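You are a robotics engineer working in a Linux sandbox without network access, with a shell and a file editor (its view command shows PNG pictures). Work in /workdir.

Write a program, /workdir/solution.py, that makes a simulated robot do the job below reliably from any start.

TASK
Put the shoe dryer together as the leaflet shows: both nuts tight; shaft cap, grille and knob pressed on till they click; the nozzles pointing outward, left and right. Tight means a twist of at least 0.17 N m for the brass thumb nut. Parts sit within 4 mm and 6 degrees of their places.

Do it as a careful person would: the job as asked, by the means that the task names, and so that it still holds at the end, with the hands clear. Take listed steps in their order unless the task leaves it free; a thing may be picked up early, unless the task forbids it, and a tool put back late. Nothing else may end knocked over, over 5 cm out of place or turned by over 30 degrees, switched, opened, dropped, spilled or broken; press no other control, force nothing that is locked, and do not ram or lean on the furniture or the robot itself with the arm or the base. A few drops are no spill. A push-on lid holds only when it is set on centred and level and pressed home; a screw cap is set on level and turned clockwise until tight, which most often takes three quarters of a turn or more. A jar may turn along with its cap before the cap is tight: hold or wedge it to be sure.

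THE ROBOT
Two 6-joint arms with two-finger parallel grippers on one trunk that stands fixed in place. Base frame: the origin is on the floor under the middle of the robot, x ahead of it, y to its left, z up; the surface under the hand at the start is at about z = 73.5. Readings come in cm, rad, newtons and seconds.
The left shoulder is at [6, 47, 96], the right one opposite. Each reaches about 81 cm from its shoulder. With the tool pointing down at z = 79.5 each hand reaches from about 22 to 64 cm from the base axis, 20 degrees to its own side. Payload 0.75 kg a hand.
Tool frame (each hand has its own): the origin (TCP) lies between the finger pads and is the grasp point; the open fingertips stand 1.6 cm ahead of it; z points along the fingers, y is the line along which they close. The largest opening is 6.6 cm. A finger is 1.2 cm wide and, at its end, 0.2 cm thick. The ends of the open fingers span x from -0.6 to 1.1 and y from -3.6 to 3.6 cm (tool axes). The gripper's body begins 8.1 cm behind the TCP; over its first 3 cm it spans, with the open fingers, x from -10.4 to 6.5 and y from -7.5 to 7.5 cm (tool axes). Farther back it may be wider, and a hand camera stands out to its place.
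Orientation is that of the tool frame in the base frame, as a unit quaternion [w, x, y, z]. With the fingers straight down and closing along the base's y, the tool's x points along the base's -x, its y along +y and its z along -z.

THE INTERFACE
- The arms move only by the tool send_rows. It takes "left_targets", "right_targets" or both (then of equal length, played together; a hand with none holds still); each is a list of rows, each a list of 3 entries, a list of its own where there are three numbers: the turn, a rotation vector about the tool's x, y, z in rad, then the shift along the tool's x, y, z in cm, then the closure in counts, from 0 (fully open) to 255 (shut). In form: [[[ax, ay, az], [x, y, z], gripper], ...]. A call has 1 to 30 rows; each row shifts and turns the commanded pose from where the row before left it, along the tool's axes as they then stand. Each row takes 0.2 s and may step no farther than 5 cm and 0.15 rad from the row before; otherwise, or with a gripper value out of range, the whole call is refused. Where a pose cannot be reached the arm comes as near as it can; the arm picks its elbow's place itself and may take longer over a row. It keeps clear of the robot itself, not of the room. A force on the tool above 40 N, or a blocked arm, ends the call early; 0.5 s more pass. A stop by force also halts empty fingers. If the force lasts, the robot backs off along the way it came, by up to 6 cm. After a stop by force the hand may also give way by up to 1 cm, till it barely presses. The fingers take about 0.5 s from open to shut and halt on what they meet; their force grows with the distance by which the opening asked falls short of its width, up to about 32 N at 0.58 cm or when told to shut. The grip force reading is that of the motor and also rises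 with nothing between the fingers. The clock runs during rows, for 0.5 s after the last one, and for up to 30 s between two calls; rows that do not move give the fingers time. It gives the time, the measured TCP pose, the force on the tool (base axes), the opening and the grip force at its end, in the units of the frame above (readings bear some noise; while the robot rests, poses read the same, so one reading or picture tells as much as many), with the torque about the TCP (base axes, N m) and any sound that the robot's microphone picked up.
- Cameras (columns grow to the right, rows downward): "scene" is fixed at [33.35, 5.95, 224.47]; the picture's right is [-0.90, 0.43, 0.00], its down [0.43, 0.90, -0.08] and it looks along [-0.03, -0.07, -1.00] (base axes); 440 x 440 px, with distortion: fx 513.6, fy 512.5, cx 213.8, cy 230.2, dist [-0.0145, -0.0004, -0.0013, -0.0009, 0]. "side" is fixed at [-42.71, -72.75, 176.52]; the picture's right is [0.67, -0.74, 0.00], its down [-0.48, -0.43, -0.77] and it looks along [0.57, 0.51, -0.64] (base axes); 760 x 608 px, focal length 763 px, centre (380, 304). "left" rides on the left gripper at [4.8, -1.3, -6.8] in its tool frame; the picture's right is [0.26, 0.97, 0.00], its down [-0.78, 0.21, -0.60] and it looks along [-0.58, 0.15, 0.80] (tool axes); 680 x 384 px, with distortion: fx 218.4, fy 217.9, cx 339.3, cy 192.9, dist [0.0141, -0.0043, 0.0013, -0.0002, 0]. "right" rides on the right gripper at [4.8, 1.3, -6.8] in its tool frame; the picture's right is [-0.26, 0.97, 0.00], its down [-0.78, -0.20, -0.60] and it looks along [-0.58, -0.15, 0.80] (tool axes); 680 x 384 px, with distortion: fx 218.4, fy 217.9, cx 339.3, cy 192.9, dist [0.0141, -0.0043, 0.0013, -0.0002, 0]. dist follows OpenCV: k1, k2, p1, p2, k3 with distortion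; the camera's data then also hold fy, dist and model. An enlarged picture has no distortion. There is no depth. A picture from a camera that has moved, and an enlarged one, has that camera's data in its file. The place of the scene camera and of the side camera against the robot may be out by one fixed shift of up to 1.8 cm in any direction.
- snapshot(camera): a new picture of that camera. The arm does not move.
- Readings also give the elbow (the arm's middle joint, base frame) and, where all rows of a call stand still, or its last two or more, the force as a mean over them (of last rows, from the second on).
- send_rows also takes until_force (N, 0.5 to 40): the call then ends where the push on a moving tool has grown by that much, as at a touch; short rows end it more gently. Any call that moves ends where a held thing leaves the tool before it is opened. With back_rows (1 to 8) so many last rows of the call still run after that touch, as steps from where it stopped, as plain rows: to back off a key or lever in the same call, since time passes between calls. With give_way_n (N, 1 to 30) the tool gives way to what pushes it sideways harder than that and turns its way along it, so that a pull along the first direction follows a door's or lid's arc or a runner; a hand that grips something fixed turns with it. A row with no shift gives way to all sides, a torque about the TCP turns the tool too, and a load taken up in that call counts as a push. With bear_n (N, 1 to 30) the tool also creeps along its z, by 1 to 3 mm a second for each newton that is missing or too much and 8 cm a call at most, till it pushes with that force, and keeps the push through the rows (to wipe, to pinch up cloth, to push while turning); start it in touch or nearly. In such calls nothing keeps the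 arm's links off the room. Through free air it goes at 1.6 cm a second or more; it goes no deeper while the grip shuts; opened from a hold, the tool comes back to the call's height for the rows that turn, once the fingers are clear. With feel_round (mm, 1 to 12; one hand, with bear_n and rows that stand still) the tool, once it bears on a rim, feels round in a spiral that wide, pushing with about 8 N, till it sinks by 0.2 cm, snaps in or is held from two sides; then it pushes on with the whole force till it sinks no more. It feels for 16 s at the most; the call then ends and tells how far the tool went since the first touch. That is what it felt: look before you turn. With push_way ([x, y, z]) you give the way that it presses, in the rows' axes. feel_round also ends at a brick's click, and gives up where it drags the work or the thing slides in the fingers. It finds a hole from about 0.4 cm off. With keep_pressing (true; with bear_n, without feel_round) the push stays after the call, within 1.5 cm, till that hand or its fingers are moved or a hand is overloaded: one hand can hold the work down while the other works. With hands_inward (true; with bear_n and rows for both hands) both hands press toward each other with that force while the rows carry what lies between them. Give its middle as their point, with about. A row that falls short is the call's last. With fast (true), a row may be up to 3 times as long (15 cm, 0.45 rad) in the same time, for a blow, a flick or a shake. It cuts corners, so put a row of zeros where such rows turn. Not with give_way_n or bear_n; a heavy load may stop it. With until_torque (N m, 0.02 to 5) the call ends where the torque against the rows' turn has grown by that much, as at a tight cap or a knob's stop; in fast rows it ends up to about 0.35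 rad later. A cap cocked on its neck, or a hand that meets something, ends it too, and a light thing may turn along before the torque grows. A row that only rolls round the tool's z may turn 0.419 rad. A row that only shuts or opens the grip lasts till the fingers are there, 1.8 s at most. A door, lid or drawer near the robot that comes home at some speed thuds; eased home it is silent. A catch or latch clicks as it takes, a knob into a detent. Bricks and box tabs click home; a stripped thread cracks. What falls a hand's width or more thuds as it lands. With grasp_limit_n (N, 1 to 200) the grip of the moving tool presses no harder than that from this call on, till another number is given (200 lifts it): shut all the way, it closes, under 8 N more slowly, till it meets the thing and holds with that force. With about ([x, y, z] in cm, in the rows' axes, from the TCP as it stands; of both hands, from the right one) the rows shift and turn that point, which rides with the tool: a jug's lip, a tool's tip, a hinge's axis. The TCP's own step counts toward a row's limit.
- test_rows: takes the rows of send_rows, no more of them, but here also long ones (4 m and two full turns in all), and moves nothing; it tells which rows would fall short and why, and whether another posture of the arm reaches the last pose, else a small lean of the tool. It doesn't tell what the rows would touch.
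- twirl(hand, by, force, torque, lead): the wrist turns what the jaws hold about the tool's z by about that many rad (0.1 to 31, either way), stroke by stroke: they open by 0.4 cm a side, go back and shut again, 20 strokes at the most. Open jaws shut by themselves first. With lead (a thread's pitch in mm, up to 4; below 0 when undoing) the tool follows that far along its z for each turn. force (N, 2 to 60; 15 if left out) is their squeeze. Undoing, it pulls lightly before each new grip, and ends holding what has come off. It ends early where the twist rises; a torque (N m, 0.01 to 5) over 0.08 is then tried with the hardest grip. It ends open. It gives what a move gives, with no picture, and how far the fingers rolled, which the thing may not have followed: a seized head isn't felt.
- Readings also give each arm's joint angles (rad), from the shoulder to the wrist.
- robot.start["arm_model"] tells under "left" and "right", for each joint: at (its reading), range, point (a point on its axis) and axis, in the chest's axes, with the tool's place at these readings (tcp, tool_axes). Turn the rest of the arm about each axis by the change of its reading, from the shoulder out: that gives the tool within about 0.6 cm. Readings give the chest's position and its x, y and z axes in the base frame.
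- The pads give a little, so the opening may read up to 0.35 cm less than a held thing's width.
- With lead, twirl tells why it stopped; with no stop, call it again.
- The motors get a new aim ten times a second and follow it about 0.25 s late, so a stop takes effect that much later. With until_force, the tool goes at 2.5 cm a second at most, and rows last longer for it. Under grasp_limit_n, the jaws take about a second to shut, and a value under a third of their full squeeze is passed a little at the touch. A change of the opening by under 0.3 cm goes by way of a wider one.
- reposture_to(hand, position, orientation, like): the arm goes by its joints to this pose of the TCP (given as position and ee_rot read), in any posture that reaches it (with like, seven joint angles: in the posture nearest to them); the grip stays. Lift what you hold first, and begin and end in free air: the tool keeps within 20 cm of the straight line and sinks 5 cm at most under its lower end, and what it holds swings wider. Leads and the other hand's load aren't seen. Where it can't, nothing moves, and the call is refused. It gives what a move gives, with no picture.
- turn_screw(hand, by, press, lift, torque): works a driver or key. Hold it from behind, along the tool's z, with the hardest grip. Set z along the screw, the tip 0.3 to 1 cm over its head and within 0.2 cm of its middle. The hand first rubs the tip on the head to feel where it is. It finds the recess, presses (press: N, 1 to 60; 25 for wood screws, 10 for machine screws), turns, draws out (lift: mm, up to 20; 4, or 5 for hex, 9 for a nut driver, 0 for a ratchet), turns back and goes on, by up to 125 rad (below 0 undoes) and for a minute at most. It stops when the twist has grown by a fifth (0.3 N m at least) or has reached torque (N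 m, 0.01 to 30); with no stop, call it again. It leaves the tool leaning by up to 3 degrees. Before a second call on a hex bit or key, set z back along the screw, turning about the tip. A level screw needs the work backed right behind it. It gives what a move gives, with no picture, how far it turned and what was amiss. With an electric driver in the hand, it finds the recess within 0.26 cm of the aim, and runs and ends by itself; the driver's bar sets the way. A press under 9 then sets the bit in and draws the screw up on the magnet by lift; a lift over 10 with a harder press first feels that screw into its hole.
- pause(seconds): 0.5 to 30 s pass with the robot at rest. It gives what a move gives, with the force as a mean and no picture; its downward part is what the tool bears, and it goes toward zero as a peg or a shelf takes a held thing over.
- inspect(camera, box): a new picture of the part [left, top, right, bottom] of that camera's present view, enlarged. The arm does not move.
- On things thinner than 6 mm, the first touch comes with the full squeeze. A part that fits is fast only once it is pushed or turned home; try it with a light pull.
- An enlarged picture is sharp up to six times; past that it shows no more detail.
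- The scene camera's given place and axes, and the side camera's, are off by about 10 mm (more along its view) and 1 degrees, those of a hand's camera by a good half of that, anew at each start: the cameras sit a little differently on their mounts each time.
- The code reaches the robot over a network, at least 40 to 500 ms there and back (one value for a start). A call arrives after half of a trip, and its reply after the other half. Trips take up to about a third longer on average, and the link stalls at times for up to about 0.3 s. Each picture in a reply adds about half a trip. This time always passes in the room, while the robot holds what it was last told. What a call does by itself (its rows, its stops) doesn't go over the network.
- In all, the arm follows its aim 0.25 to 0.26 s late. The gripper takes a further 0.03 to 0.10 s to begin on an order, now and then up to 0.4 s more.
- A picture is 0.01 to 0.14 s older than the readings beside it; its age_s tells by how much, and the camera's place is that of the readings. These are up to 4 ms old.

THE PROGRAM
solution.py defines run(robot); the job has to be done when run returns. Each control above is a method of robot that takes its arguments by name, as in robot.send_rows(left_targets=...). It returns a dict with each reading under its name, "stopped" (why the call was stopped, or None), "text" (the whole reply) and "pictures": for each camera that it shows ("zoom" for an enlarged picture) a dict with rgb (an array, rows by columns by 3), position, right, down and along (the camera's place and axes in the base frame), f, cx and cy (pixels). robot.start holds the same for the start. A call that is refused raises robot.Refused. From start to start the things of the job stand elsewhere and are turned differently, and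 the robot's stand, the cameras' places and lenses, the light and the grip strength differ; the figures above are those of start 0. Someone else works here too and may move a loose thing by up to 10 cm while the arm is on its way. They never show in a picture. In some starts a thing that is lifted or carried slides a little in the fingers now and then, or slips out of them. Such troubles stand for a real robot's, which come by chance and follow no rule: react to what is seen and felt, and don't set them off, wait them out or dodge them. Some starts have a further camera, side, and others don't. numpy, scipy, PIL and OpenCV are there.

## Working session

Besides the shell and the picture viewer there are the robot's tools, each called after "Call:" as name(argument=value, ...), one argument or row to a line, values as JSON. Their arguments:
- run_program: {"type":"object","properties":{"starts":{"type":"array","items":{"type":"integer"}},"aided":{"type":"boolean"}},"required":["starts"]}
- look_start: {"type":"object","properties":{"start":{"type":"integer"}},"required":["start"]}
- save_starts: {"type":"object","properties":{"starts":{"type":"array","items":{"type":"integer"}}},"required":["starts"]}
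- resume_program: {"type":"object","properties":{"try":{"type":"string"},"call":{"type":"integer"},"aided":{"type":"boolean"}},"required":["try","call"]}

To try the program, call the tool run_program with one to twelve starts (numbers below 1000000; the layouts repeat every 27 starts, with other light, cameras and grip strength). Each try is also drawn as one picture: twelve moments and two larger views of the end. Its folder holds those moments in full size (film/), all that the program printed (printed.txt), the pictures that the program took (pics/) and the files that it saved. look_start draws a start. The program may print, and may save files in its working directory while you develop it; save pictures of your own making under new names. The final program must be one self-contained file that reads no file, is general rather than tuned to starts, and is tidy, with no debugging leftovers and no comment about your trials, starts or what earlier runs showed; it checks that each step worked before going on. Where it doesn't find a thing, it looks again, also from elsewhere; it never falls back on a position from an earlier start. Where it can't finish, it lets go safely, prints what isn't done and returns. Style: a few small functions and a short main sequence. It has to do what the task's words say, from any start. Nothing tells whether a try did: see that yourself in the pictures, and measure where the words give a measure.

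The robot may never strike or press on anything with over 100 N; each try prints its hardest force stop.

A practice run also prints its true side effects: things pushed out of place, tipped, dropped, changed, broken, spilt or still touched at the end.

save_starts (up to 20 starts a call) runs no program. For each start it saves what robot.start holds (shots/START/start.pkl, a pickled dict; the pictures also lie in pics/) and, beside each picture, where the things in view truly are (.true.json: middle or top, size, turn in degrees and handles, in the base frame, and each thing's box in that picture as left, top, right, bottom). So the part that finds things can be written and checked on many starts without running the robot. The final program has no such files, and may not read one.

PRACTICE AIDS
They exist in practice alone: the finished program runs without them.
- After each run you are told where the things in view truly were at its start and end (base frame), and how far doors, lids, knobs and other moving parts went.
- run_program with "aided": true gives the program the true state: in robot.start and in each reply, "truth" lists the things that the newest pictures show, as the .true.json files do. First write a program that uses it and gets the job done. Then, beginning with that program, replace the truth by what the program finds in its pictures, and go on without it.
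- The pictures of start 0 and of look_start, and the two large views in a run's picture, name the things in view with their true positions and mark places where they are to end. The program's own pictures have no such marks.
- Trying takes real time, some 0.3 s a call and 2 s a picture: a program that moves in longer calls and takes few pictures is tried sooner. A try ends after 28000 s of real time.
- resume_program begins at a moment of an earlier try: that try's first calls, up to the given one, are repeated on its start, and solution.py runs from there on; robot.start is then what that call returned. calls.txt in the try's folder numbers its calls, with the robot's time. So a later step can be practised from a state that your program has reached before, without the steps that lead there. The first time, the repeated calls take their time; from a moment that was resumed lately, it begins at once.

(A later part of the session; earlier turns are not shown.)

```bash
cd /workdir; awk '/== done fan/{f=1} /== done cap/{f=0} f' runs/022_start46/log.txt | grep -v "found\|AUDIT" | cut -c1-130 | sed -e ':a;N;$!ba;s/\n     \[o/ [o/g' | head -120
```

```text
== done fan call 76 cpu 56 wall 320
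MOVE cap right True 5.2 [20.04 -5.66 75.59] [-0.49 -0.1  -0.87] [40.58  7.21 77.7 ]
  travel left [ 24.  66. 106.] risk 1.0 29
  travel right [21.58 -5.33 79.31] risk 1.5 36
  track cap 0.56 116 [-0.01  0.1  -0.14] [0.14 0.06 1.91] [o017]
  track cap 0.63 116 [-0.03 -0.04 -0.11] [ 0.17 -0.03  0.63] [o018]
   ease 1.8 left 0.12 [1.2 0.8 1.4] None
  at pick [ 0.04 -0.01 -0.11]
  hold 0.73 66 1.31 [-0.01  0.04 -0.2   0.06 -0.81 -0.08] [o019]
  travel right [40.55  7.04 83.25] risk 1.7 28
  housing 0.31 429 [-1.44 -0.24 -0.58] [1.49 0.15 1.49] [o020]
  hold 0.74 67 1.3 [-0.04 -0.    0.03 -0.06 -0.75  0.07] [o021]
  seat 0.09 302 [0. 0. 0.] load off [-0.26 -0.35  3.22 -0.28  0.69 -0.  ] [o022]
  hold 0.72 67 1.3 [ 0.01  0.   -0.   -0.06  0.15  0.07] [o023]
  seat 0.1 115 [0. 0. 0.] load off [-0.23  0.08  1.41 -0.03  0.54  0.  ] [o024]
      0 [-0.23  0.08] 0.66 [-3.1 -5.5  0.3] [ 0.03 -0.54 -0.  ]
      1 [0.13 0.34] 0.68 [ 0.2 -1.1  1.8] [-0.46  0.31 -0.03]
      2 [0.1  0.26] 0.5 [0.5 0.8 1. ] [-0.41  0.48 -0.07]
      3 [-0.07  0.11] 0.21 [1.7 3.7 0.4] [-0.11  0.11 -0.17]
      4 [-0.14  0.05] -0.0 [2.3 3.1 0.7] [ 0.05  0.13 -0.32]
      5 [-0.09 -0.03] -0.03 [-0.2 -0.6  0.7] [-0.13  0.13 -0.23]
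      6 [-0.   -0.07] -0.02 [-0.3 -0.3  1.3] [-0.14  0.13 -0.24]
      7 [-0.02 -0.08] -0.16 [-1.7 -1.6  1.1] [-0.07  0.04 -0.25]
      8 [-0.02 -0.11] -0.31 [-0.8 -2.7  1.5] [-0.08  0.04 -0.25]
      9 [-0.04 -0.16] -0.72 [-3.9 -5.1  2.2] [ 0.07 -0.2  -0.06]
   ease 0.37 left 0.21 [-3.1 -6.3  2.1] None
   ease 0.21 left 0.23 [-1.2 -0.9  3.8] None
   ease 0.23 left 0.23 [-1.9 -3.3  2.2] None
   ease 0.23 left 0.22 [-2.7 -3.   4.4] None
   press 6 [-0.03  0.06 -0.12] [ 0.  -0.4  5.8] [-0.05  1.15  0.84  0.24 -0.12 -0.46]
   press 8 [-0.06  0.03 -0.14] [4.  4.8 8.7] [-0.06  1.4   0.87  0.07  0.13 -0.2 ]
   press 10 [-0.06  0.02 -0.14] [-2.9 -1.4  9.6] [-0.16  1.29  0.74  0.31 -0.82 -0.52]
   press 12 [-0.07  0.06 -0.15] [ 0.6 -0.4 12.3] [ 0.01  1.56  1.04  0.08 -0.09 -0.03]
   press 14 [-0.07  0.04 -0.15] [-0.9 -0.6 13.1] [-0.01  1.69  1.22 -0.11 -0.12 -0.27]
   press 16 [-0.07  0.   -0.16] [ 2.6  3.2 12.2] [ 0.04  1.9   1.68 -0.06 -0.08 -0.08]
   press 18 [-0.05  0.   -0.19] [ 4.9  6.7 16.5] [ 0.04  2.31  1.71 -0.38  0.01  0.14]
   press 20 [-0.04 -0.01 -0.2 ] [ 0.   0.  17.8] [-0.1   2.4   1.44  0.12 -0.79 -0.55]
   press 22 [-0.04  0.02 -0.21] [-0.3 -0.6 20.4] [-0.08  2.8   1.58 -0.22 -0.2  -0.04]
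   press 24 [-0.04  0.02 -0.21] [ 3.2  4.6 21.3] [-0.07  3.22  1.65 -0.48  0.43 -0.04]
   press 26 [-0.03  0.01 -0.21] [-0.3  1.  21.1] [-0.12  3.45  1.72 -0.32 -0.06 -0.13]
   press 28 [-0.04  0.01 -0.22] [ 3.4  3.5 26. ] [-0.04  3.93  2.43 -0.38  0.08 -0.13]
   press 30 [-0.04 -0.01 -0.23] [ 1.   1.8 26. ] [-0.11  4.17  2.35 -0.5  -0.24 -0.11]
   press 32 [-0.04 -0.   -0.26] [ 3.2  7.  29.9] [-0.08  4.66  2.5  -0.77  0.18 -0.  ]
   press 34 [-0.03  0.03 -0.28] [ 0.6 -0.3 31.4] [-0.05  4.79  2.31 -0.49 -0.34  0.01]
  housing 0.3 421 [-1.9  -0.19 -0.29] [-1.36  3.9  -0.63] [o025]
  hold 0.74 66 1.3 [-0.04  0.   -0.01 -0.35 -0.39  0.43] [o026]
  seat 0.09 268 [0. 0. 0.] load off [-0.16 -0.08  2.95 -0.6   1.2  -0.01] [o027]
  hold 0.75 66 1.3 [ 0.    0.   -0.   -0.11 -0.02  0.13] [o028]
  seat 0.08 251 [0. 0. 0.] load off [ 0.42  0.46  2.54  0.95 -0.62  0.  ] [o029]
      0 [0.42 0.46] 1.79 [0.5 1.7 0.8] [-0.95  0.62 -0.  ]
      1 [-0.01  0.04] 0.58 [2.  1.6 0. ] [-0.59  0.31  0.04]
      2 [-0.06  0.05] 0.55 [1.5 1.8 0.4] [-0.47  0.39 -0.03]
      3 [-0.11 -0.17] 0.33 [-3.2 -7.   1.1] [0.33 0.08 0.1 ]
      4 [-0.06 -0.12] 0.14 [-3.5 -6.3  1.1] [0.35 0.09 0.01]
      5 [0.03 0.06] 0.18 [-1.2 -2.3  1.7] [-0.14  0.32  0.06]
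      6 [0.   0.11] 0.08 [-3.5 -3.6  1.5] [-0.29  0.38 -0.11]
      7 [-0.14  0.05] -0.23 [-3.4 -4.1  1.1] [ 0.11  0.16 -0.49]
      8 [-0.08  0.15] -0.15 [ 0.  -0.2  2.1] [-0.19  0.08 -0.34]
      9 [0.04 0.1 ] -0.26 [1.2 1.8 1.1] [-0.42  0.15 -0.18]
      10 [0.06 0.13] -0.28 [2.1 1.9 1.4] [-0.5   0.27 -0.23]
      11 [0.19 0.  ] -0.37 [0.5 1.1 0.7] [-0.23  0.39  0.16]
   ease 0.7 left 0.21 [-1.7 -3.   2.1] None
   ease 0.21 left 0.22 [-0.8 -3.5  2.8] None
   ease 0.22 left 0.21 [-0.6 -2.6  3.1] None
   ease 0.21 left 0.19 [-0.9 -2.2  3.6] None
   press 6 [ 0.03 -0.03 -0.11] [ 0.8 -1.3  6.5] [ 0.11  1.34  0.32 -0.21  0.13  0.09]
   press 8 [ 0.05 -0.05 -0.13] [3.6 4.  7.7] [ 0.04  1.46  0.48 -0.46  0.26  0.37]
   press 10 [ 0.1  -0.09 -0.15] [0.3 0.5 7.7] [ 0.01  1.52  0.26 -0.5  -0.23  0.24]
   press 12 [ 0.1  -0.09 -0.16] [ 1.2  0.2 11.1] [-0.01  1.78  0.78 -0.37 -0.29  0.06]
   press 14 [ 0.09 -0.09 -0.17] [ 0.6  1.1 11.8] [-0.04  2.06  0.78 -0.83 -0.02  0.68]
   press 16 [ 0.11 -0.1  -0.18] [ 3.3  5.6 17.5] [-0.05  2.38  1.01 -0.73  0.16  0.16]
   press 18 [ 0.1  -0.07 -0.18] [-1.  -0.7 14.6] [-0.08  2.27  0.58 -0.53 -0.48  0.38]
   press 20 [ 0.1  -0.05 -0.19] [ 4.4  3.8 18.9] [-0.03  2.78  0.97 -0.71  0.23  0.33]
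   press 22 [ 0.11 -0.07 -0.2 ] [-1.6 -1.3 20.9] [-0.28  2.98  0.68 -0.31 -0.1  -0.36]
   press 24 [ 0.1  -0.05 -0.2 ] [ 2.3  0.5 20.6] [-0.21  3.17  1.34 -0.42  0.04 -0.06]
   press 26 [ 0.1  -0.06 -0.21] [ 4.2  5.6 25.3] [-0.3   3.57  1.62 -0.93  0.17  0.36]
   press 28 [ 0.11 -0.06 -0.22] [-1.3 -0.1 23.7] [-0.39  3.77  1.01 -0.77 -0.07 -0.06]
   press 30 [ 0.1  -0.06 -0.22] [-1.9 -0.3 26. ] [-0.31  4.31  1.6  -0.79  0.43 -0.07]
   press 32 [ 0.13 -0.08 -0.24] [ 2.9  4.4 30.5] [-0.14  4.69  2.51 -0.74  0.62 -0.36]
   press 34 [ 0.13 -0.09 -0.24] [ 3.2  4.9 30.8] [-0.14  4.94  2.22 -0.82  0.42 -0.1 ]
  housing 0.24 371 [ 0.15 -0.26 -0.16] [ 0.16 -0.91 11.64] [o030]
  hold 0.74 66 1.3 [-0.04  0.01 -0.03 -0.29 -1.52  0.35] [o031]
  seat 0.11 199 [0. 0. 0.] load off [-0.08 -0.53  2.71  0.21  0.84 -0.01] [o032]
  hold 0.73 66 1.3 [ 0.   -0.   -0.01 -0.11 -0.32  0.12] [o033]
  seat 0.11 133 [0. 0. 0.] load off [-0.05  0.09  1.81  0.66  0.08  0.  ] [o034]
      0 [-0.05  0.09] 1.06 [-3.1 -4.9  0.8] [-0.66 -0.08 -0.  ]
      1 [0.01 0.17] 0.83 [-2.2 -4.7  0.8] [-0.54  0.18 -0.09]
      2 [0.12 0.3 ] 0.87 [-0.9 -1.1  0.8] [-0.93  0.48 -0.03]
      3 [0.04 0.25] 0.7 [1.  1.1 1.7] [-0.87  0.36  0.12]
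      4 [0.07 0.13] 0.48 [ 0.  -2.   1.3] [-0.58  0.43 -0.03]
      5 [-0.03  0.01] 0.22 [-0.1  0.8  0.6] [-0.27  0.24 -0.14]
      6 [-0.07 -0.05] 0.06 [-1.5 -2.5  1. ] [-0.2   0.15 -0.16]
      7 [-0.11 -0.11] -0.22 [-2.4 -3.3  0.4] [ 0.02  0.04 -0.17]
      8 [-0.12 -0.16] -0.41 [-2.5 -3.2  0.1] [ 0.1  -0.07 -0.11]
   ease 0.67 left 0.24 [-3.9 -6.4  2.1] None
   ease 0.24 left 0.4 [ 0.2 -0.4  0.3] stopped in row 1 (right hand): the force
   press 6 [ 0.24  0.23 -0.12] [4.1 6.2 4.2] [-0.1  -0.5   2.45  0.14 -1.19 -0.78]
   press 8 [ 0.25  0.22 -0.12] [-1.1 -0.5  2.9] [-0.09 -0.35  2.23  0.13 -1.86 -0.76]
   press 10 [ 0.29  0.23 -0.18] [1.6 2.3 9.4] [ 0.01  0.21  2.83 -0.09 -1.04 -0.67]
   press 12 [ 0.3   0.22 -0.18] [2.9 3.4 9.2] [-0.04  0.38  2.83  0.11 -1.21 -0.94]
   press 14 [ 0.3   0.23 -0.2 ] [ 2.   2.7 12.3] [-0.05  0.62  2.99 -0.19 -1.48 -0.66]
   press 16 [ 0.31  0.26 -0.21] [ 1.6  2.1 14.4] [-0.08  0.95  2.75 -0.35 -1.2  -0.64]
   press 18 [ 0.32  0.26 -0.21] [-0.6  1.8 14.2] [-0.09  1.17  2.9  -0.4  -1.32 -0.64]
   press 20 [ 0.31  0.27 -0.21] [ 3.4  5.  15.8] [ 0.02  1.68  3.16 -0.35 -0.86 -0.55]
   press 22 [ 0.32  0.27 -0.22] [ 2.4  3.9 20.8] [ 0.01  2.03  3.29 -0.41 -1.23 -0.54]
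   press 24 [ 0.32  0.28 -0.22] [ 0.2 -0.6 20. ] [-0.1   2.27  3.04  0.07 -1.28 -0.92]
   press 26 [ 0.34  0.3  -0.21] [ 1.4  1.8 22.8] [-0.11  2.82  3.46 -0.23 -0.68 -0.76]
   press 28 [ 0.33  0.27 -0.23] [ 5.5  7.  23.7] [-0.09  3.15  3.84 -0.41 -0.81 -0.5 ]
   press 30 [ 0.34  0.3  -0.29] [-0.1 -0.1 29.9] [-0.18  3.5   3.46 -0.58 -1.01 -0.58]
   press 32 [ 0.33  0.31 -0.29] [ 0.6  1.3 31.9] [-0.2   3.67  3.67 -0.59 -0.87 -0.61]
   press 34 [ 0.32  0.32 -0.3 ] [-1.5 -2.8 33.5] [-0.19  4.04  3.16 -0.75 -0.17 -0.45]
Trouble: the cap does not go in
  travel right [ 28.12 -45.13  78.24] risk 1.2 35
  hold 0.61 65 1.3 [-0.01 -0.   -0.07  0.21  2.9  -0.29] [o035]
   ease 1.79 left 0.89 [-0.9  2.   8.1] stopped in row 4 (right hand): the force
   ease 0.89 left 0.88 [-1.1  0.9  9.5] stopped in row 2 (right hand): the force
  track cap 0.58 117 [-0.06 -0.08 -0.2 ] [ 0.13 -0.01  2.24] [o036]
  travel right [ 24. -66. 106.] risk 1.3 38
  housing 0.6 919 [-2.02 -0.5  -0.  ] [-0.    0.   -1.41] [o037] [o038]
MOVE cap right True 4.1 [ 29.13 -45.84  75.29] [-0.25  0.28 -0.93] [38.56  6.7  77.7 ]
```

```bash
cd /workdir; awk '/== done lid/{f=1} /== done nut/{f=0} f' runs/022_start53/log.txt | grep -v "found\|AUDIT\|travel\|hold\|^      " | cut -c1-150 | sed -e ':a;N;$!ba;s/\n     \[o/ [o/g' | head -130
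```

```text
== done lid call 309 cpu 99 wall 825
MOVE nut right True 2.7 [ 34.7  -35.91  75.34] [-0.03 -0.26 -0.97] [41.27  1.59 80.1 ]
  track nut 0.81 141 [0.08 0.07 0.06] [ 0.   -0.07 -0.  ] [o090]
  track nut 0.75 141 [-0.01 -0.04  0.02] [-0.07 -0.05 -0.05] [o091]
   ease 1.6 left 0.15 [0.7 0.5 1. ] None
  at pick [-0.09 -0.04 -0.11] [o092]
  housing 0.73 247 [0.03 0.13 0.17] [-0.29  0.24  0.43] [o093] [o094]
  seat 0.81 84 [0.04 0.01 0.02] load off [-0.34  0.07  4.19  0.28 -0.2  -0.08] [o095] [o096]
  seat 0.9 53 [-0.04 -0.03 -0.02] load off [ 0.24 -0.33  2.08 -0.38  0.36 -0.12] [o097]
   ease 1.33 left 0.96 [-0.8  0.1  4.1] stopped in row 3 (right hand): the force
   ease 0.96 left 0.96 [-2.8 -3.   1.9] stopped in row 2 (right hand): the force [o098]
   in [0.08 0.04 0.72]
  housing 0.64 408 [-0.06  0.01  0.02] [-0.17  0.07  0.09] [o099]
  track nut 0.7 139 [ 0.05 -0.03  0.17] [-0.88 -2.11 -0.11] [o100]
  FINAL nut False [ 0.09 -0.04  0.87 -0.57 -1.83  0.  ]
TIGHTEN left 3.9 5.4 [ 0. -0. -1.]
  track nut 0.71 145 [ 0.11 -0.24  0.26] [-1.34 -1.35 -0.  ] [o101]
  track nut 0.68 144 [-0.09 -0.02 -0.01] [-0.37  1.7  -0.41] [o102]
   ease 1.42 left 0.26 [-0.6  1.3  0.8] None
   ease 0.26 left 0.21 [ 4.1 -4.6 -0.8] None
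   ease 0.21 left 0.51 [ 4.8 -7.1 -1.8] None
   ease 0.51 left 0.16 [ 4.3 -5.6 -1.2] None
  at pick [-0.09 -0.04 -0.13]
   stroke 2.7646414206986525 [ 4.7 -5.6 -0.5] [0.08, 0.06, 0.05] 2.35 None
  track nut 0.62 144 [-0.01 -0.03 -0.01] [-0.04 -0.2   2.36] [o103]
   nut [ 0.01 -0.29  0.73] tool [-0.18  0.07  0.16]
   ease 0.25 left 0.19 [ 1.5 -1.6  0.1] stopped in row 1 (left hand): the force 
   stroke 2.755946649437534 [ 4.1 -2.6 -0.1] [-0.02, -0.03, 0.01] 2.27 None
  track nut 0.62 145 [ 0.04  0.02 -0.11] [-0.09 -0.16  0.6 ] [o104]
   nut [ 0.05 -0.27  0.63] tool [-0.19 -0.07 -0.13]
   ease 0.24 left 0.14 [-1.   0.9  0. ] None
   stroke -1.729581091336351 [ 2.3 -2.5  0.9] [0.06, 0.08, -0.02] 2.39 stopped in row 3 (left hand): the held thing left the tool; 
  track nut 0.66 123 [-0.    0.02 -0.03] [ 0.06 -0.1   1.17] [o105]
   nut [ 0.05 -0.25  0.59] tool [-0.64 -0.54 -0.21]
   ease 0.87 left 0.33 [-3.9  5.   0. ] None
   ease 0.33 left 0.36 [ 2.5 -3.5  0.8] None
   ease 0.36 left 0.26 [-0.6 -0.3  0.2] None
   ease 0.26 left 0.17 [ 1.2 -1.6  0.9] None
   twirl None 3.002 2.164032689228576 3.71 [-0.16  0.16  1.91]
   twirl None 3.002 2.0043232732842546 3.71 [-0.12 -0.04  1.96]
   twirl None 2.758 2.7233050827704854 6.6 [0.06 0.15 1.2 ]
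   twirl None 2.129 3.0602028658171294 6.59 [0.07 0.01 1.97]
   twirl the arm has no room for the strokes 0.436 2.7217149288400657 2.39 [0.07 0.02 2.41]
  housing 0.71 348 [ 0.1  -0.27 -0.06] [ 0.18 -0.01 -0.16] [o106]
  track nut 0.56 144 [ 0.14  0.28 -0.16] [ 0.15  0.07 -0.74] [o107]
  TIGHT False [0.19 0.03 0.43]
Trouble: the nut is not tight yet
  housing 0.6 914 [-0.13 -0.04 -0.04] [ 0.    0.04 -0.06] [o108] [o109]
TIGHTEN left 4.5 5.4 [ 0.03 -0.04 -1.  ]
  track nut 0.7 145 [ 0.04  0.03 -0.02] [-2.15 -0.85  0.03] [o110]
  track nut 0.7 144 [-0.04 -0.08  0.02] [-0.43 -0.11 -0.01] [o111]
   ease 1.6 left 0.32 [-3.4  4.7  0.1] None
   ease 0.32 left 0.14 [-0.7  1.  -0.7] None
  at pick [ 0.09 -0.02  0.11]
   stroke -1.5688178443976353 [-0.1 -0.6  0. ] [0.09, 0.04, -0.01] 2.12 stopped in row 4 (left hand): the held thing left the tool; 
  track nut 0.64 124 [ 0.35 -0.14 -0.05] [ 0.06  0.02 -0.  ] [o112]
   nut [ 0.36 -0.18  0.45] tool [-0.74 -0.36  0.2 ]
   ease 0.84 left 1.09 [-5.1  7.1  1.1] None
   ease 1.09 left 0.19 [ 1.8 -3.  -1.4] None
   twirl None 3.002 2.1639878982677128 3.81 [-0.74  0.34  2.29]
   twirl the arm has no room for the strokes 0.768 2.64104974437144 2.45 [-0.44  0.45  2.13]
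  housing 0.73 348 [ 0.13 -0.    0.02] [-0.03 -0.   -0.51] [o113]
  track nut 0.61 143 [-0.3   0.25 -0.23] [ 2.51  0.85 -0.  ] [o114]
  TIGHT False [0.05 0.07 0.21]
Trouble: the nut is not tight yet
  housing 0.62 914 [-0.1  -0.03 -0.04] [ 0.    0.04 -0.14] [o115] [o116]
TIGHTEN left 4.9 5.4 [ 0.03 -0.04 -1.  ]
  track nut 0.67 144 [ 0.09 -0.04 -0.09] [-1.69 -0.57 -0.05] [o117]
  track nut 0.71 145 [ 0.01  0.03 -0.08] [-0.1  -0.07  0.01] [o118]
   ease 1.36 left 0.27 [-4.1  5.   0.3] None
   ease 0.27 left 0.17 [-0.7  1.4 -0.8] None
  at pick [ 0.08 -0.13 -0.09]
   stroke -0.766427186557199 [-1.6  0.9  0. ] [-0.08, -0.07, 0.0] 2.19 stopped in row 6 (left hand): the held thing left the tool; 
  track nut 0.63 117 [0.49 0.36 0.07] [-0.02  0.08 -1.26] [o119]
   nut [0.59 0.35 0.4 ] tool [-0.73 -0.82 -0.03]
   ease 1.09 left 0.84 [-5.3  6.2 -0.2] None
   ease 0.84 left 0.4 [ 0.5 -1.6  0. ] stopped in row 2 (left hand): the force 
   ease 0.4 left 1.17 [-4.   4.7  0.4] None
   ease 1.17 left 0.17 [ 1.8 -2.7  0.8] None
   twirl None 3.002 2.176586238720305 3.71 [-0.35  0.31  1.85]
   twirl the force on the tool changed by as much as was asked; the commanded pose is now the measured one 2.461 1.8707646557192417 6.57 [0.17 0.29 1.
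  housing 0.52 626 [ 0.36  0.91 -0.04] [-0.17  0.24  3.37] [o120]
  track nut 0.65 144 [-0.65 -0.06 -0.34] [1.95 0.57 0.01] [o121]
  TIGHT False [-0.08  0.33  0.05]
Trouble: the nut is not tight yet
  housing 0.61 914 [-0.14  0.04 -0.04] [0.   0.04 0.36] [o122] [o123]
TIGHTEN left 4.4 5.4 [ 0. -0. -1.]
  track nut 0.68 144 [-0.08  0.14 -0.09] [ 1.7  -0.54 -0.04] [o124]
  track nut 0.7 145 [-0.01 -0.14 -0.13] [-3.31 -0.11 -0.31] [o125]
   ease 1.35 left 0.32 [-2.8  3.1  0.7] None
   ease 0.32 left 0.16 [-1.4  1.7 -1.7] None
  at pick [ 0.05 -0.07 -0.13]
   stroke -0.5253559365541859 [ 1.2 -1.   0.3] [0.08, 0.07, -0.01] 2.07 stopped in row 7 (left hand): the held thing left the tool; 
  track nut 0.12 123 [ 0.2  -0.43  0.58] [ 0.03  0.03 -0.16] [o126]
Trouble: the nut is not on its stud
  housing 0.59 679 [0.67 1.   0.06] [-0.25 -0.35  1.99] [o127]
  track nut 0.71 145 [0.34 1.11 0.29] [0.59 1.66 0.13] [o128]
  FINAL nut False [-0.07  0.09  0.29  0.58  1.66  0.  ]
  housing 0.6 914 [-0.1  -0.06 -0.05] [ 0.    0.04 -0.1 ] [o129] [o130]
TIGHTEN left 3.9 5.4 [ 0. -0. -1.]
  track nut 0.73 145 [ 0.14 -0.16 -0.21] [-1.25 -1.16 -0.05] [o131]
  track nut 0.67 144 [-0.01 -0.02  0.02] [-0.68 -0.15 -0.09] [o132]
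   ease 1.41 left 0.14 [-2.8  3.3  1.3] None
  at pick [-0.   -0.14 -0.04]
   stroke -1.116879634584036 [ 0.6 -0.9  0.1] [0.01, -0.05, 0.01] 1.93 stopped in row 6 (left hand): the torque grew by the amount 
  track nut 0.68 84 [0.16 0.56 0.02] [-0.11  0.   -1.15] [o133]
   nut [0.29 0.38 0.34] tool [-1.42 -1.57  0.01]
   ease 2.12 left 0.98 [-2.4  2.9 -0.6] None
   ease 0.98 left 0.56 [-1.1  1.3  0.7] None
   ease 0.56 left 0.33 [ 1.3 -1.   0.7] None
   ease 0.33 left 0.22 [-0.3  0.5 -2.4] None
   twirl None 3.002 2.1656234390093907 3.85 [-0.35  0.25  2.19]
   twirl None 3.002 1.3725774910292907 6.54 [-0.03  0.41  1.43]
   twirl the twist at the wrist rose to the torque asked for 2.374 1.751769349802154 6.58 [0.68 0.57 2.18]
  housing 0.63 626 [0.48 0.45 0.03] [-0.09 -0.04  1.27] [o134]
  track nut 0.65 146 [-0.17 -0.19 -0.28] [2.27 1.31 0.  ] [o135]
  TIGHT True [0.11 0.19 0.06]
```

```bash
cd /workdir; cat src/h_bench.py
```

```text
# ---------------------------------------------------------------- planning moves

Slot = collections.namedtuple("Slot", "kind place rim")
SLOTS = {  # each part's place on the housing, and the height at which it first meets its seat
    "fan": [Slot("fan", flat(0, 0, 1.8), 4.75)],
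    "cap": [Slot("cap", flat(0, 0, 4.0), 4.75)],
    "filter": [Slot("filter", flat(x, y, 0.4, math.pi / 2), 3.4) for x, y in GUIDES],
    "pot": [Slot("pot", flat(x, y, 0.55), 1.5) for x, y in RINGS],
    "lid": [Slot("lid", flat(0, 0, RIM), 7.85)],
    "nut": [Slot("nut", flat(x, y, DECK), 7.85) for x, y in STUDS],
    "grille": [Slot("grille", flat(0, 0, DECK - 0.28), DECK)],
    "knob": [Slot("knob", flat(*TIMER, DECK), 7.3)],
    "tube": [Slot("long tube" if y > 0 else "short tube", flat(x, y, DECK), 8.6) for x, y in SPIGOTS],
    "nozzle": [Slot("nozzle", flat(x, y, z - 2.3, math.pi * (x < 0)), z)
               for x, y in SPIGOTS for z in [DECK + (14.2 if y > 0 else 8.2)]],
}
ALL_SLOTS = [slot for slots in SLOTS.values() for slot in slots]
Move = collections.namedtuple("Move", "cost thing side pick goal slot")
NO_MOVE = Move(np.inf, None, None, None, None, None)


def cheapest(moves):
    return min(moves, key=lambda move: move.cost, default=NO_MOVE)


def box_gaps(T, points):
    """How far the points lie outside the footprint of a housing at T."""
    local = abs((points - T[..., None, :2, 3]) @ T[..., :2, :2]) - (13.5, 7.5)
    return norm(np.maximum(local, 0), axis=-1) + np.minimum(local.max(-1), 0)


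class Bench:
    """What stands where, and how it can be moved."""

    def __init__(self, chains):
        self.chains, self.things, self.reserved, self.failed, self.ghosts = chains, [], [], [], []
        self.ground, self.table = np.full(Terrain.SIZE, TABLE - 0.1, np.float32), np.zeros(Terrain.SIZE, bool)
        self.grid = table_grid(Terrain.CELL, *[(a + 0.1, a + Terrain.CELL * n) for a, n in zip(Terrain.LOW, Terrain.SIZE)])

    def all(self, kind):
        return [thing for thing in self.things if thing.kind == kind]

    def loose(self, kind=None):
        return [t for t in self.things if t.kind in GRIPS and t.slot is None and kind in (None, t.kind)]

    def missing(self, kind):
        return KINDS[kind].count - len(self.all(kind))

    @property
    def housing(self):
        return self.all("housing")[0]

    def fitted(self, slot):
        return next((thing for thing in self.things if thing.slot is slot), None)

    def on_housing(self, thing):
        return box_gaps(self.housing.T, thing.middle()[None, :2])[0] < 0.5

    def furnish(self):
        """Add the filters' stand, and lift what stands on the rack."""
        filters = self.all("filter")
        if len(filters) == 2 and not self.all("stand") and norm(filters[0].middle() - filters[1].middle()) < 6:
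            x, y, _ = (filters[0].middle() + filters[1].middle()) / 2
            self.things.append(Thing("stand", flat(x, y, TABLE, yaw_of(filters[0].T))))
        for rack, thing in itertools.product(self.all("rack"), self.loose()):
            if (abs(carry(inv(rack.T), thing.T[:3, 3])) < (12.9, 2.7, 2)).all() and thing.T[2, 2] > 0.98:
                thing.T[2, 3] = TABLE + 0.8

    def terrain(self, *without):
        hulls = [hull for thing in self.things if thing not in without for hull in thing.hulls()]
        return Terrain(self.ground, PLATFORM.hulls + hulls, self.failed)

    def options(self, kind, T, terrain, extra=0):
        return {side: best_turns(chain, kind, T, terrain, extra) for side, chain in self.chains.items()}

    def seatings(self, kind, goal, terrain, extra=0):
        """Per arm, the cost of seating a part with each grip."""
        leans = np.arccos(-grips_of(kind)[:, 0, 2, 2].clip(-1, 1))
        return {side: cost + leans for side, (cost, _) in self.options(kind, goal, terrain, extra).items()}

    def strokes(self, T, terrain):
        """The best way to spin a nut at T: its cost, the arm, the tool's first pose and the free angle."""
        spins, ways = np.linspace(-2.7, 2.7, 19), [(np.inf, None, None, 0)]
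        for (side, chain), lean in itertools.product(self.chains.items(), (0, 3, 6)):
            x, y, _ = T[:3, 3] - chain.shoulder
            axis = pose(T[:3, 3] + 1.1 * UP, about_z(math.atan2(y, x)) @ about_y(-lean * DEG) @ DOWNWARD)
            tools = np.array([axis @ flat(0, 0, -0.95, spin) for spin in spins])
            cost = efforts(chain, tools, terrain, 3.8)
            for free, run in itertools.groupby(range(len(spins)), lambda k: cost[k] < np.inf):
                run = list(run)
                if free and len(run) > 4:
                    ways.append((cost[run].mean() + lean / 2 + 20 / len(run), side, tools[run[0]], np.ptp(spins[run])))
        return min(ways, key=lambda way: way[0])

    def joined(self, thing, picks, puts, goal, slot=None):
        moves = []
        for side, (cost, tools) in picks.items():
            best = np.argmin(cost + puts[side])
            moves.append(Move(cost[best] + puts[side][best], thing, side, tools[best], goal, slot))
        return cheapest(moves)

    def direct(self, thing, slot, terrain):
        goal = self.housing.T @ slot.place
        return self.joined(thing, self.options(thing.kind, thing.T, terrain),
                           self.seatings(thing.kind, goal, terrain), goal, slot)

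    def relay(self, thing, slot, terrain):
        """The best move to a free seat, in any turn, from which the thing can go on to the slot."""
        kind, moves = thing.kind, []
        picks, seats = self.options(kind, thing.T, terrain), self.seatings(kind, self.housing.T @ slot.place, terrain)
        for other, yaw in itertools.product(ALL_SLOTS, range(0, 360, 45) if kind == "nozzle" else [0]):
            stop = other._replace(place=other.place @ flat(0, 0, 0, yaw * DEG))
            if other.kind == kind and not self.fitted(other) and norm(self.housing.T @ stop.place - thing.T) > 0.6:
                puts = self.seatings(kind, self.housing.T @ stop.place, terrain)
                move = self.joined(thing, picks, puts, self.housing.T @ stop.place, stop)
                moves.append(move._replace(cost=move.cost + min((puts[side] + seats[side]).min() for side in SIDES)))
        return cheapest(moves)

    def free_spots(self, thing, terrain, shun):
        """Roomy places on the table within easy reach, with what speaks against each."""
        bare = (terrain.levels[0] < TABLE) & self.table
        for T in self.reserved:
            bare &= box_gaps(T, self.grid[..., :2]) > 1.5
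        room = Terrain.CELL * cv2.distanceTransform(bare.astype(np.uint8), cv2.DIST_L2, 3)[::8, ::8]
        places = self.grid[::8, ::8]
        room = room - norm(thing.shape.corners[:, :2], axis=1).max()
        far = np.min([norm(places - chain.shoulder, axis=2) for chain in self.chains.values()], 0)
        cost = 6 / room.clip(0.1, 6) + 0.15 * np.maximum(far - 60, 0) + 0.3 * np.maximum(27 - places[..., 0], 0)
        cost[(room < 1.0) | (abs(places[..., 1]) > 54) | (far > 72)] = np.inf
        for place in shun:
            cost += 0.5 * np.maximum(16 - norm(places[..., :2] - place[:2], axis=2), 0)
        while np.isfinite(cost.min()):
            best = np.unravel_index(cost.argmin(), cost.shape)
            yield cost[best], places[best]
            cost[norm(places - places[best], axis=2) < 6] = np.inf

    def detour(self, thing, goals, terrain, shun=()):
        """The best move to a spot on the table from which the thing can go on to one of the goals."""
        kind, moves = thing.kind, []
        picks = self.options(kind, thing.T, terrain)
        if not any(np.isfinite(cost).any() for cost, _ in picks.values()):
            return NO_MOVE
        seats = [self.seatings(kind, goal, terrain) for goal in goals]
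        for against, place in itertools.islice(self.free_spots(thing, terrain, shun), 24 if kind != "nozzle" else 9):
            for rest in rests_of(kind, thing.T[2, 2] > 0.9):
                T = resting(kind, shifted(rest, place), 0)
                puts = {side: cost for side, (cost, _) in self.options(kind, T, terrain).items()}
                move = self.joined(thing, picks, puts, T)
                onward = min((puts[side] + seat[side]).min() for side in SIDES for seat in seats)
                moves.append(move._replace(cost=move.cost + against + min(onward, 30 - 5 * T[2, 2]) + TIPPY.get(kind, 0)))
        return cheapest(moves)

    def parking(self, thing, chain, held):
        """Where a held thing can be set down."""
        terrain = self.terrain(thing)
        spots = [(against, resting(thing.kind, shifted(rest, place), 0))
                 for against, place in itertools.islice(self.free_spots(thing, terrain, ()), 16)
                 for rest in rests_of(thing.kind, False)]
        turns = np.array([flat(0, 0, 0, a * DEG) for a in (range(0, 360, 12) if thing.kind in ROUND else [0])])
        return min(spots, key=lambda s: s[0] + efforts(chain, s[1] @ turns @ inv(held), terrain, opening(thing.kind)).min())[1]

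    def goals(self, kind):
        base = self.reserved[-1] if self.reserved else self.housing.T
        return [base @ slot.place for slot in ALL_SLOTS if slot.kind == kind]

    def blocker(self, thing, goal, spared):
        """A loose thing that is in the way of picking this one up, or of seating it."""
        def possible(without):
            terrain = self.terrain(thing, *without)
            picks = self.options(thing.kind, thing.T, terrain)
            seats = [np.zeros(1)] if goal is None else self.seatings(thing.kind, goal, terrain).values()
            return min(cost.min() for cost, _ in picks.values()) + min(cost.min() for cost in seats) < 22

        ends = [thing.middle()] + ([] if goal is None else [goal[:3, 3]])
        others = sorted((t for t in self.loose() if t not in spared and t.kind not in ("lid", "filter")),
                        key=lambda t: min(norm(t.middle() - end) for end in ends))[:8]
        if possible([]) or not possible(others):
            return None
        return next((t for t in others if possible([t])), None) or next(
            t for k, t in enumerate(others) if possible(others[:k + 1]))

    def aside(self, thing, shun, spared=()):
        """The next move toward getting a thing out of the way."""
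        move = self.detour(thing, self.goals(thing.kind), self.terrain(thing), shun)
        other = None if move.cost < np.inf or len(spared) > 3 else self.blocker(thing, None, [thing, *spared])
        return self.aside(other, [thing.middle(), *shun], [thing, *spared]) if other else move

    def next_move(self, slot, brushed=()):
        """The next move toward filling a slot; if need be, one that brushes other loose parts."""
        goal, things = self.housing.T @ slot.place, self.loose(slot.kind)
        terrains = {thing: self.terrain(thing, *brushed) for thing in things}
        move = cheapest(self.direct(thing, slot, terrains[thing]) for thing in things)
        if move.cost < 16:
            return move
        staged = cheapest(self.relay(thing, slot, terrains[thing]) for thing in things)
        if slot.kind not in TIPPY or staged.cost > 30:
            staged = cheapest([staged] + [self.detour(thing, [goal], terrains[thing]) for thing in things])
        if min(move.cost, staged.cost - 3) < 30:
            return move if move.cost < staged.cost + 3 else staged
        for thing in things:
            other = None if brushed else self.blocker(thing, goal, [thing])
            aside = self.aside(other, [thing.middle(), goal[:3, 3]], [thing]) if other else NO_MOVE
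            if aside.cost < np.inf:
                return aside
        near = [t for t in self.loose() if min(norm(t.middle() - thing.middle()) for thing in things) < 9]
        best = cheapest([move, staged])
        return best if best.cost < np.inf or brushed else self.next_move(slot, near)

    def in_order(self, slots):
        """Those far from the arm that brings the parts first, and of these the low ones."""
        y = sum(thing.T[1, 3] for thing in self.loose(slots[0].kind))
        shoulder = self.chains["left" if y > 0 else "right"].shoulder
        return sorted(slots, key=lambda s: (-norm((self.housing.T @ s.place)[:2, 3] - shoulder[:2]) // 8, s.rim))

    def toil(self, T, picks, cramps):
        """About what the job costs with the housing at T, given the costs of each pick and of each slot's tightness."""
        total = sum(min(self.strokes(T @ slot.place, None)[0], 60) for slot in SLOTS["nut"])
        for slot, cramp in zip(ALL_SLOTS, cramps):
            seats = self.seatings(slot.kind, T @ slot.place, None, cramp)
            direct = [(picks[thing][side][0] + seats[side]).min() for thing in self.loose(slot.kind) for side in SIDES]
            staged = min(seats[side].min() for side in SIDES) + (30 if slot.kind == "lid" else 12)
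            total += 0.5 * min(*direct, staged, 100)
        return total

    def tugs(self, T, terrain):
        """The best way to slide the housing to T by the wall that leads."""
        way = (self.housing.T[:3, :3].T @ (T[:3, 3] - self.housing.T[:3, 3]))[:2]
        walls, moves = np.array([13.3, 7.3]), []
        front = np.argmax(abs(way) / walls)
        along = np.eye(2)[1 - front]
        for aside in (0, -1.3, 1.3, -2.6, 2.6):
            place = np.clip(way * walls[front] / abs(way[front]) + aside * along, 2 * along - walls, walls - 2 * along)
            grips = np.array([pinch(WALL, (*place, WALL.heights[0]), (turns + (1 - front) / 2) * math.pi, lean * DEG)
                              for turns in (0, 1) for lean in range(-50, 51, 10)])
            for side, chain in self.chains.items():
                cost = efforts(chain, self.housing.T @ grips, terrain, 2.2) + efforts(chain, T @ grips, None, 2.2)
                tool = self.housing.T @ grips[cost.argmin()]
                moves.append(Move(cost.min() + 2 * abs(aside), self.housing, side, tool, T, None))
        return cheapest(moves)

    def swept(self, T):
        return [shifted(self.housing.T, k * (T - self.housing.T)[:3, 3]) for k in np.linspace(0, 1, 9)]

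    def in_path(self, T, points):
        gaps = box_gaps(np.array(self.swept(T)), points[:, :2]).min(1)
        return gaps[1:].min() < min(gaps[0] - 0.1, 1.5)

    def best_site(self):
        """Where the housing should stand so that the arms can do every step."""
        start, fixed = self.housing.T, self.terrain(*self.loose(), *self.all("stand"))
        clear = self.terrain(self.housing, *self.loose(), *self.all("stand"))
        picks = {thing: self.options(thing.kind, thing.T, clear) for thing in self.loose()}
        box = Terrain(np.zeros_like(self.ground), self.housing.hulls())
        cramps = [crowding(start @ slot.place @ grips_of(slot.kind), box, opening(slot.kind)) for slot in ALL_SLOTS]
        clutter = self.grid[::3, ::3][((self.ground > TABLE + 1) | ~self.table)[::3, ::3]]
        clutter = clutter[norm(clutter - start[:3, 3], axis=1) < 45]
        outlines = {t: carry(t.T, np.r_[t.shape.corners, t.shape.edges[::2, :3]]) for t in self.things if t is not self.housing}
        sites = []
        for dx, dy in itertools.product(np.arange(-24, 4, 2), np.arange(-18, 24, 2)):
            T = shifted(start, (dx, dy, 0))
            way = [t for t, points in outlines.items() if self.in_path(T, points)]
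            if math.hypot(dx, dy) > 3 and all(t.kind in ROUND + ("nozzle",) for t in way) and not self.in_path(T, clutter):
                cost = 1 + 0.05 * math.hypot(dx, dy) + 2.5 * len(way) + 0.3 * self.tugs(T, fixed).cost
                sites += [(cost + self.toil(T, picks, cramps), T)] if cost < np.inf else []
        sites = sorted(sites, key=lambda site: site[0])[:14] + [(self.toil(start, picks, cramps), start)]
        return min(sites, key=lambda site: site[0] + self.shut_in(site[1]))[1]

    def shut_in(self, T):
        """A penalty for loose things that the closed housing at T would keep from being picked up."""
        hulls = [h for t in self.all("rack") for h in t.hulls()] + [h.moved(T) for h in SHAPES["closed housing"].hulls]
        terrain = Terrain(self.ground, PLATFORM.hulls + hulls)
        near = [t for t in self.loose() if t.kind != "filter" and box_gaps(T, t.middle()[None, :2])[0] < 16
                and not self.in_path(T, carry(t.T, t.shape.corners))]
        costs = [min(cost.min() for cost, _ in self.options(t.kind, t.T, terrain).values()) for t in near]
        return sum(np.clip(cost - 5, 0, 40) for cost in costs)
```

```bash
cd /workdir; for s in 27 35; do echo "== $s"; grep -E "stroke|twirl|   nut \[|TIGHT|FINAL nut" runs/022_start$s/log.txt | sed -E 's/([0-9]\.[0-9]{2})[0-9]+/\1/g; s/stopped in row//; s/\((left|right) hand\)//' | cut -c1-120; done
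```

```text
== 27
  FINAL nut False [-0.1  -0.1   0.37 -3.16  2.39  0.  ]
TIGHTEN right 4.0 5.4 [ 0.  0. -1.]
   stroke 2.71 [-3.  -1.1  1.4] [0.03, -0.05, 0.06] 2.33 None
   nut [0.17 0.09 0.69] tool [-0.22 -0.19 -0.68]
   stroke 2.70 [-1.3 -0.9  4.7] [-0.03, -0.01, 0.04] 2.35 None
   nut [0.17 0.11 0.6 ] tool [-0.11 -0.07 -0.4 ]
   stroke 2.70 [ 1.2  1.9 -0.3] [0.01, 0.12, 0.04] 2.35 None
   nut [0.2  0.14 0.46] tool [-0.16 -0.03 -0.35]
   stroke 2.68 [-0.1 -0.6  0.2] [0.03, 0.05, 0.03] 2.42 None
   nut [0.33 0.17 0.36] tool [ 0.02 -0.03  0.1 ]
   stroke 2.70 [0.9 0.6 0.3] [-0.01, 0.13, 0.04] 2.33 None
   nut [0.39 0.21 0.33] tool [-0.02 -0.09 -0.08]
   stroke 2.71 [2.5 4.4 0.2] [-0.01, 0.14, 0.04] 2.4 None
   nut [0.4  0.22 0.23] tool [-0.12 -0.15 -0.42]
   stroke 2.68 [ 0.4  0.7 -0.9] [-0.03, 0.06, 0.03] 2.32 None
   nut [0.4  0.26 0.16] tool [0.09 0.05 0.49]
   stroke -1.29 [3.1 3.3 0.8] [-0.08, 0.07, -0.02] 2.1  5 : the held thing left the tool;
   nut [ 0.22 -0.03  0.19] tool [ 0.88 -0.46  0.05]
   twirl None 3.00 2.11 3.79 [-0.42  0.4   2.09]
   twirl the grip shut on nothing 0.52 3.05 0.0 [0.16 0.29 1.7 ]
  TIGHT False [0.1  0.06 0.1 ]
TIGHTEN right 2.6 5.4 [ 0.  0. -1.]
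   stroke -0.62 [-0.3 -2.3  0.9] [0.06, 0.0, -0.01] 2.4  7 : the held thing left the tool;
   nut [0.19 0.16 0.1 ] tool [-0.1  -0.42 -0.39]
   twirl it turns too hard, or the strokes slip, at about 0.08 N m 1.85 0.74 3.72 [-0.9   0.6   2.51]
  TIGHT False [-0.23 -0.07  0.14]
TIGHTEN right 4.6 5.4 [ 0.  0. -1.]
   stroke -2.59 [8.3 5.8 1.1] [0.03, -0.04, -0.07] 2.21  2 : the torque grew by the amount
   nut [ 0.03 -0.18  0.12] tool [0.13 0.11 0.19]
   twirl the grip shut on nothing 2.14 1.10 0.01 [-1.68  0.56  1.71]
  TIGHT False [-0.19  0.    0.  ]
TIGHTEN right 5.2 5.4 [ 0.04  0.04 -1.  ]
   stroke -2.54 [ 3.3  3.  -0.1] [-0.05, -0.01, -0.12] 2.15  3 : the torque grew by the amount
   nut [ 0.01 -0.27  0.2 ] tool [0.27 0.17 0.11]
   twirl the grip shut on nothing 1.04 0.13 0.01 [-0.58 -0.07  2.38]
  TIGHT False [-0.2  -0.06  0.12]
TIGHTEN right 6.9 5.4 [ 0.07  0.08 -0.99]
   stroke -2.59 [7.9 6.9 0.7] [-0.12, 0.11, -0.14] 2.2  2 : the torque grew by the amount
   nut [-0.07 -0.01 -0.12] tool [ 0.48 -0.    0.34]
   twirl the twist at the wrist rose to the torque asked for 1.86 2.12 5.81 [-0.06  0.48  2.35]
  TIGHT True [-0.09  0.06  0.1 ]
  FINAL nut False [-0.06 -0.09  0.77  1.16  2.04 -0.  ]
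TIGHTEN right 2.6 5.4 [ 0.  0. -1.]
   stroke 2.70 [ 1.6  2.5 -0.2] [0.01, 0.12, 0.0] 2.33 None
   nut [0.11 0.03 0.65] tool [-0.11 -0.08 -0.33]
   stroke 2.70 [0.3 1.6 0.4] [-0.04, 0.04, 0.05] 2.4 None
   nut [0.07 0.   0.54] tool [-0.01  0.03  0.06]
   stroke 2.70 [0.9 2.8 0.1] [-0.06, 0.05, 0.02] 2.33 None
   nut [0.16 0.04 0.61] tool [-0.1   0.04 -0.13]
   stroke 2.71 [-1.1 -1.6  0.7] [0.04, 0.0, 0.02] 2.44 None
   nut [-0.01  0.    0.29] tool [0.08 0.05 0.09]
   stroke 2.70 [ 1.4  1.7 -0.3] [-0.08, 0.03, 0.05] 2.33 None
   nut [0.08 0.03 0.26] tool [-0.    0.12 -0.04]
   stroke 2.70 [ 1.   3.2 -0.6] [-0.11, -0.02, 0.0] 2.43 None
   nut [0.15 0.06 0.27] tool [-0.07  0.03 -0.15]
   stroke 2.70 [0.5 0.7 1.8] [-0.06, 0.21, 0.03] 2.31 None
   nut [0.11 0.04 0.15] tool [ 0.    0.04 -0.14]
   stroke -1.19 [ 1.1  0.7 -2.7] [-0.06, 0.06, -0.03] 2.18  5 : the torque grew by the amount
   nut [0.12 0.14 0.16] tool [ 0.35 -0.45 -0.17]
   twirl the twist at the wrist rose to the torque asked for 2.16 1.44 3.79 [-1.29  0.29  1.73]
  TIGHT True [-0.09 -0.05 -0.01]
== 35
  FINAL nut False [ 0.    0.17  0.67  2.15 -1.15 -0.  ]
TIGHTEN right 2.6 5.4 [ 0.  0. -1.]
   stroke 2.71 [-2.7 -2.2  0.2] [-0.01, -0.12, 0.03] 2.33 None
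   nut [0.15 0.03 0.68] tool [-0.12 -0.17 -0.37]
   stroke 2.70 [ 1.1  1.1 -0.2] [0.09, 0.09, 0.02] 2.39 None
   nut [ 0.23 -0.01  0.7 ] tool [-0.21 -0.17 -0.93]
   stroke 2.72 [-6.2 -9.1  1. ] [0.09, 0.02, 0.03] 2.32 None
   nut [ 0.2  -0.06  0.44] tool [-0.08  0.13 -0.38]
   stroke 2.71 [0.4 0.3 2.1] [-0.15, 0.07, 0.0] 2.33 None
   nut [ 0.22 -0.1   0.37] tool [-0.07  0.18 -0.19]
   stroke 2.72 [3.4 3.4 0.3] [-0.11, 0.06, 0.04] 2.33 None
   nut [ 0.24 -0.13  0.28] tool [-0.13  0.05  0.15]
   stroke 2.71 [ 0.4  1.4 -2.2] [0.02, 0.01, 0.03] 2.37 None
   nut [ 0.31 -0.18  0.26] tool [-0.1   0.13  0.37]
   stroke 2.70 [ 0.6  1.5 -0.3] [-0.1, -0.03, 0.01] 2.33 None
   nut [ 0.35 -0.23  0.17] tool [ 0.01 -0.08 -0.49]
   stroke -1.09 [-1.7 -1.4 -0.5] [0.08, -0.12, -0.07] 2.36  6 : the torque grew by the amount
   nut [ 0.36 -0.22  0.12] tool [-0.15 -0.06 -0.37]
   twirl the twist at the wrist rose to the torque asked for 1.37 0.33 3.77 [-0.55 -0.29  2.  ]
  TIGHT True [-0.04 -0.07  0.18]
  FINAL nut False [ 0.15  0.11  0.74  1.97 -0.02 -0.  ]
TIGHTEN right 2.4 5.4 [ 0.  0. -1.]
   stroke 2.70 [1.6 3.5 1.6] [-0.07, -0.02, 0.0] 2.34 None
   nut [0.22 0.   0.64] tool [-0.08 -0.24 -0.08]
   stroke 2.70 [-2.9 -6.7  2.7] [0.01, 0.15, 0.05] 2.38 None
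   nut [0.25 0.03 0.56] tool [-0.11  0.08 -0.02]
   stroke 2.70 [ 2.5  1.4 -0.4] [-0.1, 0.13, 0.03] 2.27 None
   nut [0.24 0.12 0.46] tool [-0.15  0.11 -0.02]
   stroke 2.71 [ 0.2 -2.1  0.4] [-0.09, 0.17, -0.02] 2.4 None
   nut [0.24 0.14 0.43] tool [-0.16  0.08 -0.04]
   stroke 2.72 [-1.3 -1.2  0.1] [-0.07, 0.23, 0.01] 2.3 None
   nut [0.26 0.15 0.33] tool [-0.1   0.14 -0.05]
   stroke 2.72 [1.  0.1 2.1] [-0.08, 0.19, 0.02] 2.36 None
   nut [0.24 0.22 0.24] tool [-0.15  0.08 -0.11]
   stroke 2.70 [-0.6  0.   0.3] [0.01, 0.06, 0.06] 2.33 None
   nut [0.21 0.22 0.2 ] tool [-0.05  0.14  0.1 ]
   stroke -1.59 [-0.2  0.1 -0.3] [-0.07, 0.06, 0.02] 2.84  4 : the torque grew by the amount
   nut [0.12 0.34 0.13] tool [ 0.55 -0.34  0.14]
   twirl None 3.00 1.82 3.7 [ 0.07 -0.07  2.38]
   twirl the grip shut on nothing 0.87 3.06 0.0 [0.1  1.21 3.31]
  TIGHT False [0.23 0.1  0.11]
TIGHTEN right 2.5 5.4 [ 0.  0. -1.]
   stroke -2.59 [0.4 2.  1.1] [0.04, 0.07, -0.04] 2.33  2 : the torque grew by the amount
   nut [ 0.25 -0.01  0.12] tool [-0.13 -0.05 -0.24]
   twirl the twist at the wrist rose to the torque asked for 2.23 0.94 6.58 [-0.64 -0.21  2.48]
  TIGHT True [ 0.02 -0.05  0.17]
```

```bash
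cd /workdir; ls exp; ls -d runs/* | tr '\n' ' '; find runs -name "*.pkl" -o -name "*.npy" | grep -v "^runs/02\|st_" | head -40 | tr '\n' ' '; cat pl.py
```

```text
body.py
common.py
e1.py
e2.py
e3.py
e4.py
e5.py
e6.py
e7.py
e8.py
full.py
r.py
runs/003_start2 runs/004_start2 runs/005_start2 runs/006_start2 runs/007_start2 runs/007_start5 runs/007_start7 runs/007_start9 runs/008_start2 runs/008_start9 runs/009_start2 runs/010_start0 runs/010_start1 runs/010_start2 runs/011_start10 runs/011_start11 runs/011_start12 runs/011_start13 runs/011_start14 runs/011_start3 runs/011_start4 runs/011_start5 runs/011_start6 runs/011_start7 runs/011_start8 runs/011_start9 runs/012_start15 runs/012_start16 runs/012_start17 runs/012_start18 runs/012_start19 runs/012_start20 runs/012_start21 runs/012_start22 runs/012_start23 runs/012_start24 runs/012_start25 runs/012_start26 runs/013_start19 runs/014_start19 runs/015_start19 runs/016_start19 runs/017_start19 runs/018_start19 runs/019_start19 runs/020_start0 runs/020_start19 runs/020_start7 runs/020_start9 runs/021_start19 runs/022_start27 runs/022_start31 runs/022_start35 runs/022_start46 runs/022_start47 runs/022_start53 runs/011_start3/survey.pkl runs/011_start8/survey.pkl runs/006_start2/gr0.pkl runs/006_start2/gr2.pkl runs/006_start2/l0.pkl runs/006_start2/gr3.pkl runs/006_start2/gr1.pkl runs/012_start22/survey.pkl runs/007_start9/h_left_04.pkl runs/007_start9/h_right_07.pkl runs/007_start9/h_right_06.pkl runs/007_start9/h_left_00.pkl runs/007_start9/h_left_10.pkl runs/007_start9/fing_right_0.pkl runs/007_start9/h_right_11.pkl runs/007_start9/h_left_05.pkl runs/007_start9/h_right_14.pkl runs/007_start9/fingz_left_200.pkl runs/007_start9/h_right_13.pkl runs/007_start9/h_right_12.pkl runs/007_start9/h_left_19.pkl runs/007_start9/fing_right_200.pkl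 runs/007_start9/h_left_06.pkl runs/007_start9/h_left_20.pkl runs/007_start9/fing_left_0.pkl runs/007_start9/fing_left_200.pkl runs/007_start9/fingz_left_0.pkl runs/007_start9/h_left_03.pkl runs/007_start9/h_right_09.pkl runs/007_start9/h_left_16.pkl runs/007_start9/h_left_18.pkl runs/007_start9/h_left_08.pkl runs/007_start9/h_right_01.pkl runs/007_start9/h_left_11.pkl runs/007_start9/h_left_17.pkl runs/007_start9/h_right_16.pkl runs/007_start9/h_right_04.pkl runs/007_start9/fing_left_128.pkl runs/007_start9/fingz_left_128.pkl runs/007_start9/h_left_12.pkl import numpy as np,cv2
def panel(series,w=660,h=300,title='',xs=None):
    im=np.full((h,w,3),255,'u1'); cols=[(255,0,0),(0,0,255),(0,150,0),(0,0,0),(200,0,200),(0,160,200)]
    xs=xs or [np.arange(len(s)) for s in series]
    lo=min(np.min(s) for s in series); hi=max(np.max(s) for s in series)+1e-9; xl=min(np.min(x) for x in xs); xh=max(np.max(x) for x in xs)
    Y=lambda v:(h-10-(v-lo)/(hi-lo)*(h-30)); X=lambda v:45+(v-xl)/(xh-xl)*(w-55)
    for v in np.linspace(lo,hi,6): cv2.line(im,(45,int(Y(v))),(w,int(Y(v))),(225,225,225)); cv2.putText(im,'%.2f'%v,(0,int(Y(v))+4),0,.4,(0,0,0))
    for s,x,c in zip(series,xs,cols):
        p=np.c_[X(np.array(x)),Y(np.array(s))].astype(int); cv2.polylines(im,[p],False,c,1,cv2.LINE_AA)
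        for a in p: cv2.circle(im,tuple(map(int,a)),1,c,-1)
    cv2.putText(im,title,(50,14),0,.5,(0,0,0)); return im
def grid(ims,c): cv2.imwrite('v/a.png',np.vstack([np.hstack(ims[i:i+c]) for i in range(0,len(ims),c)]))
```

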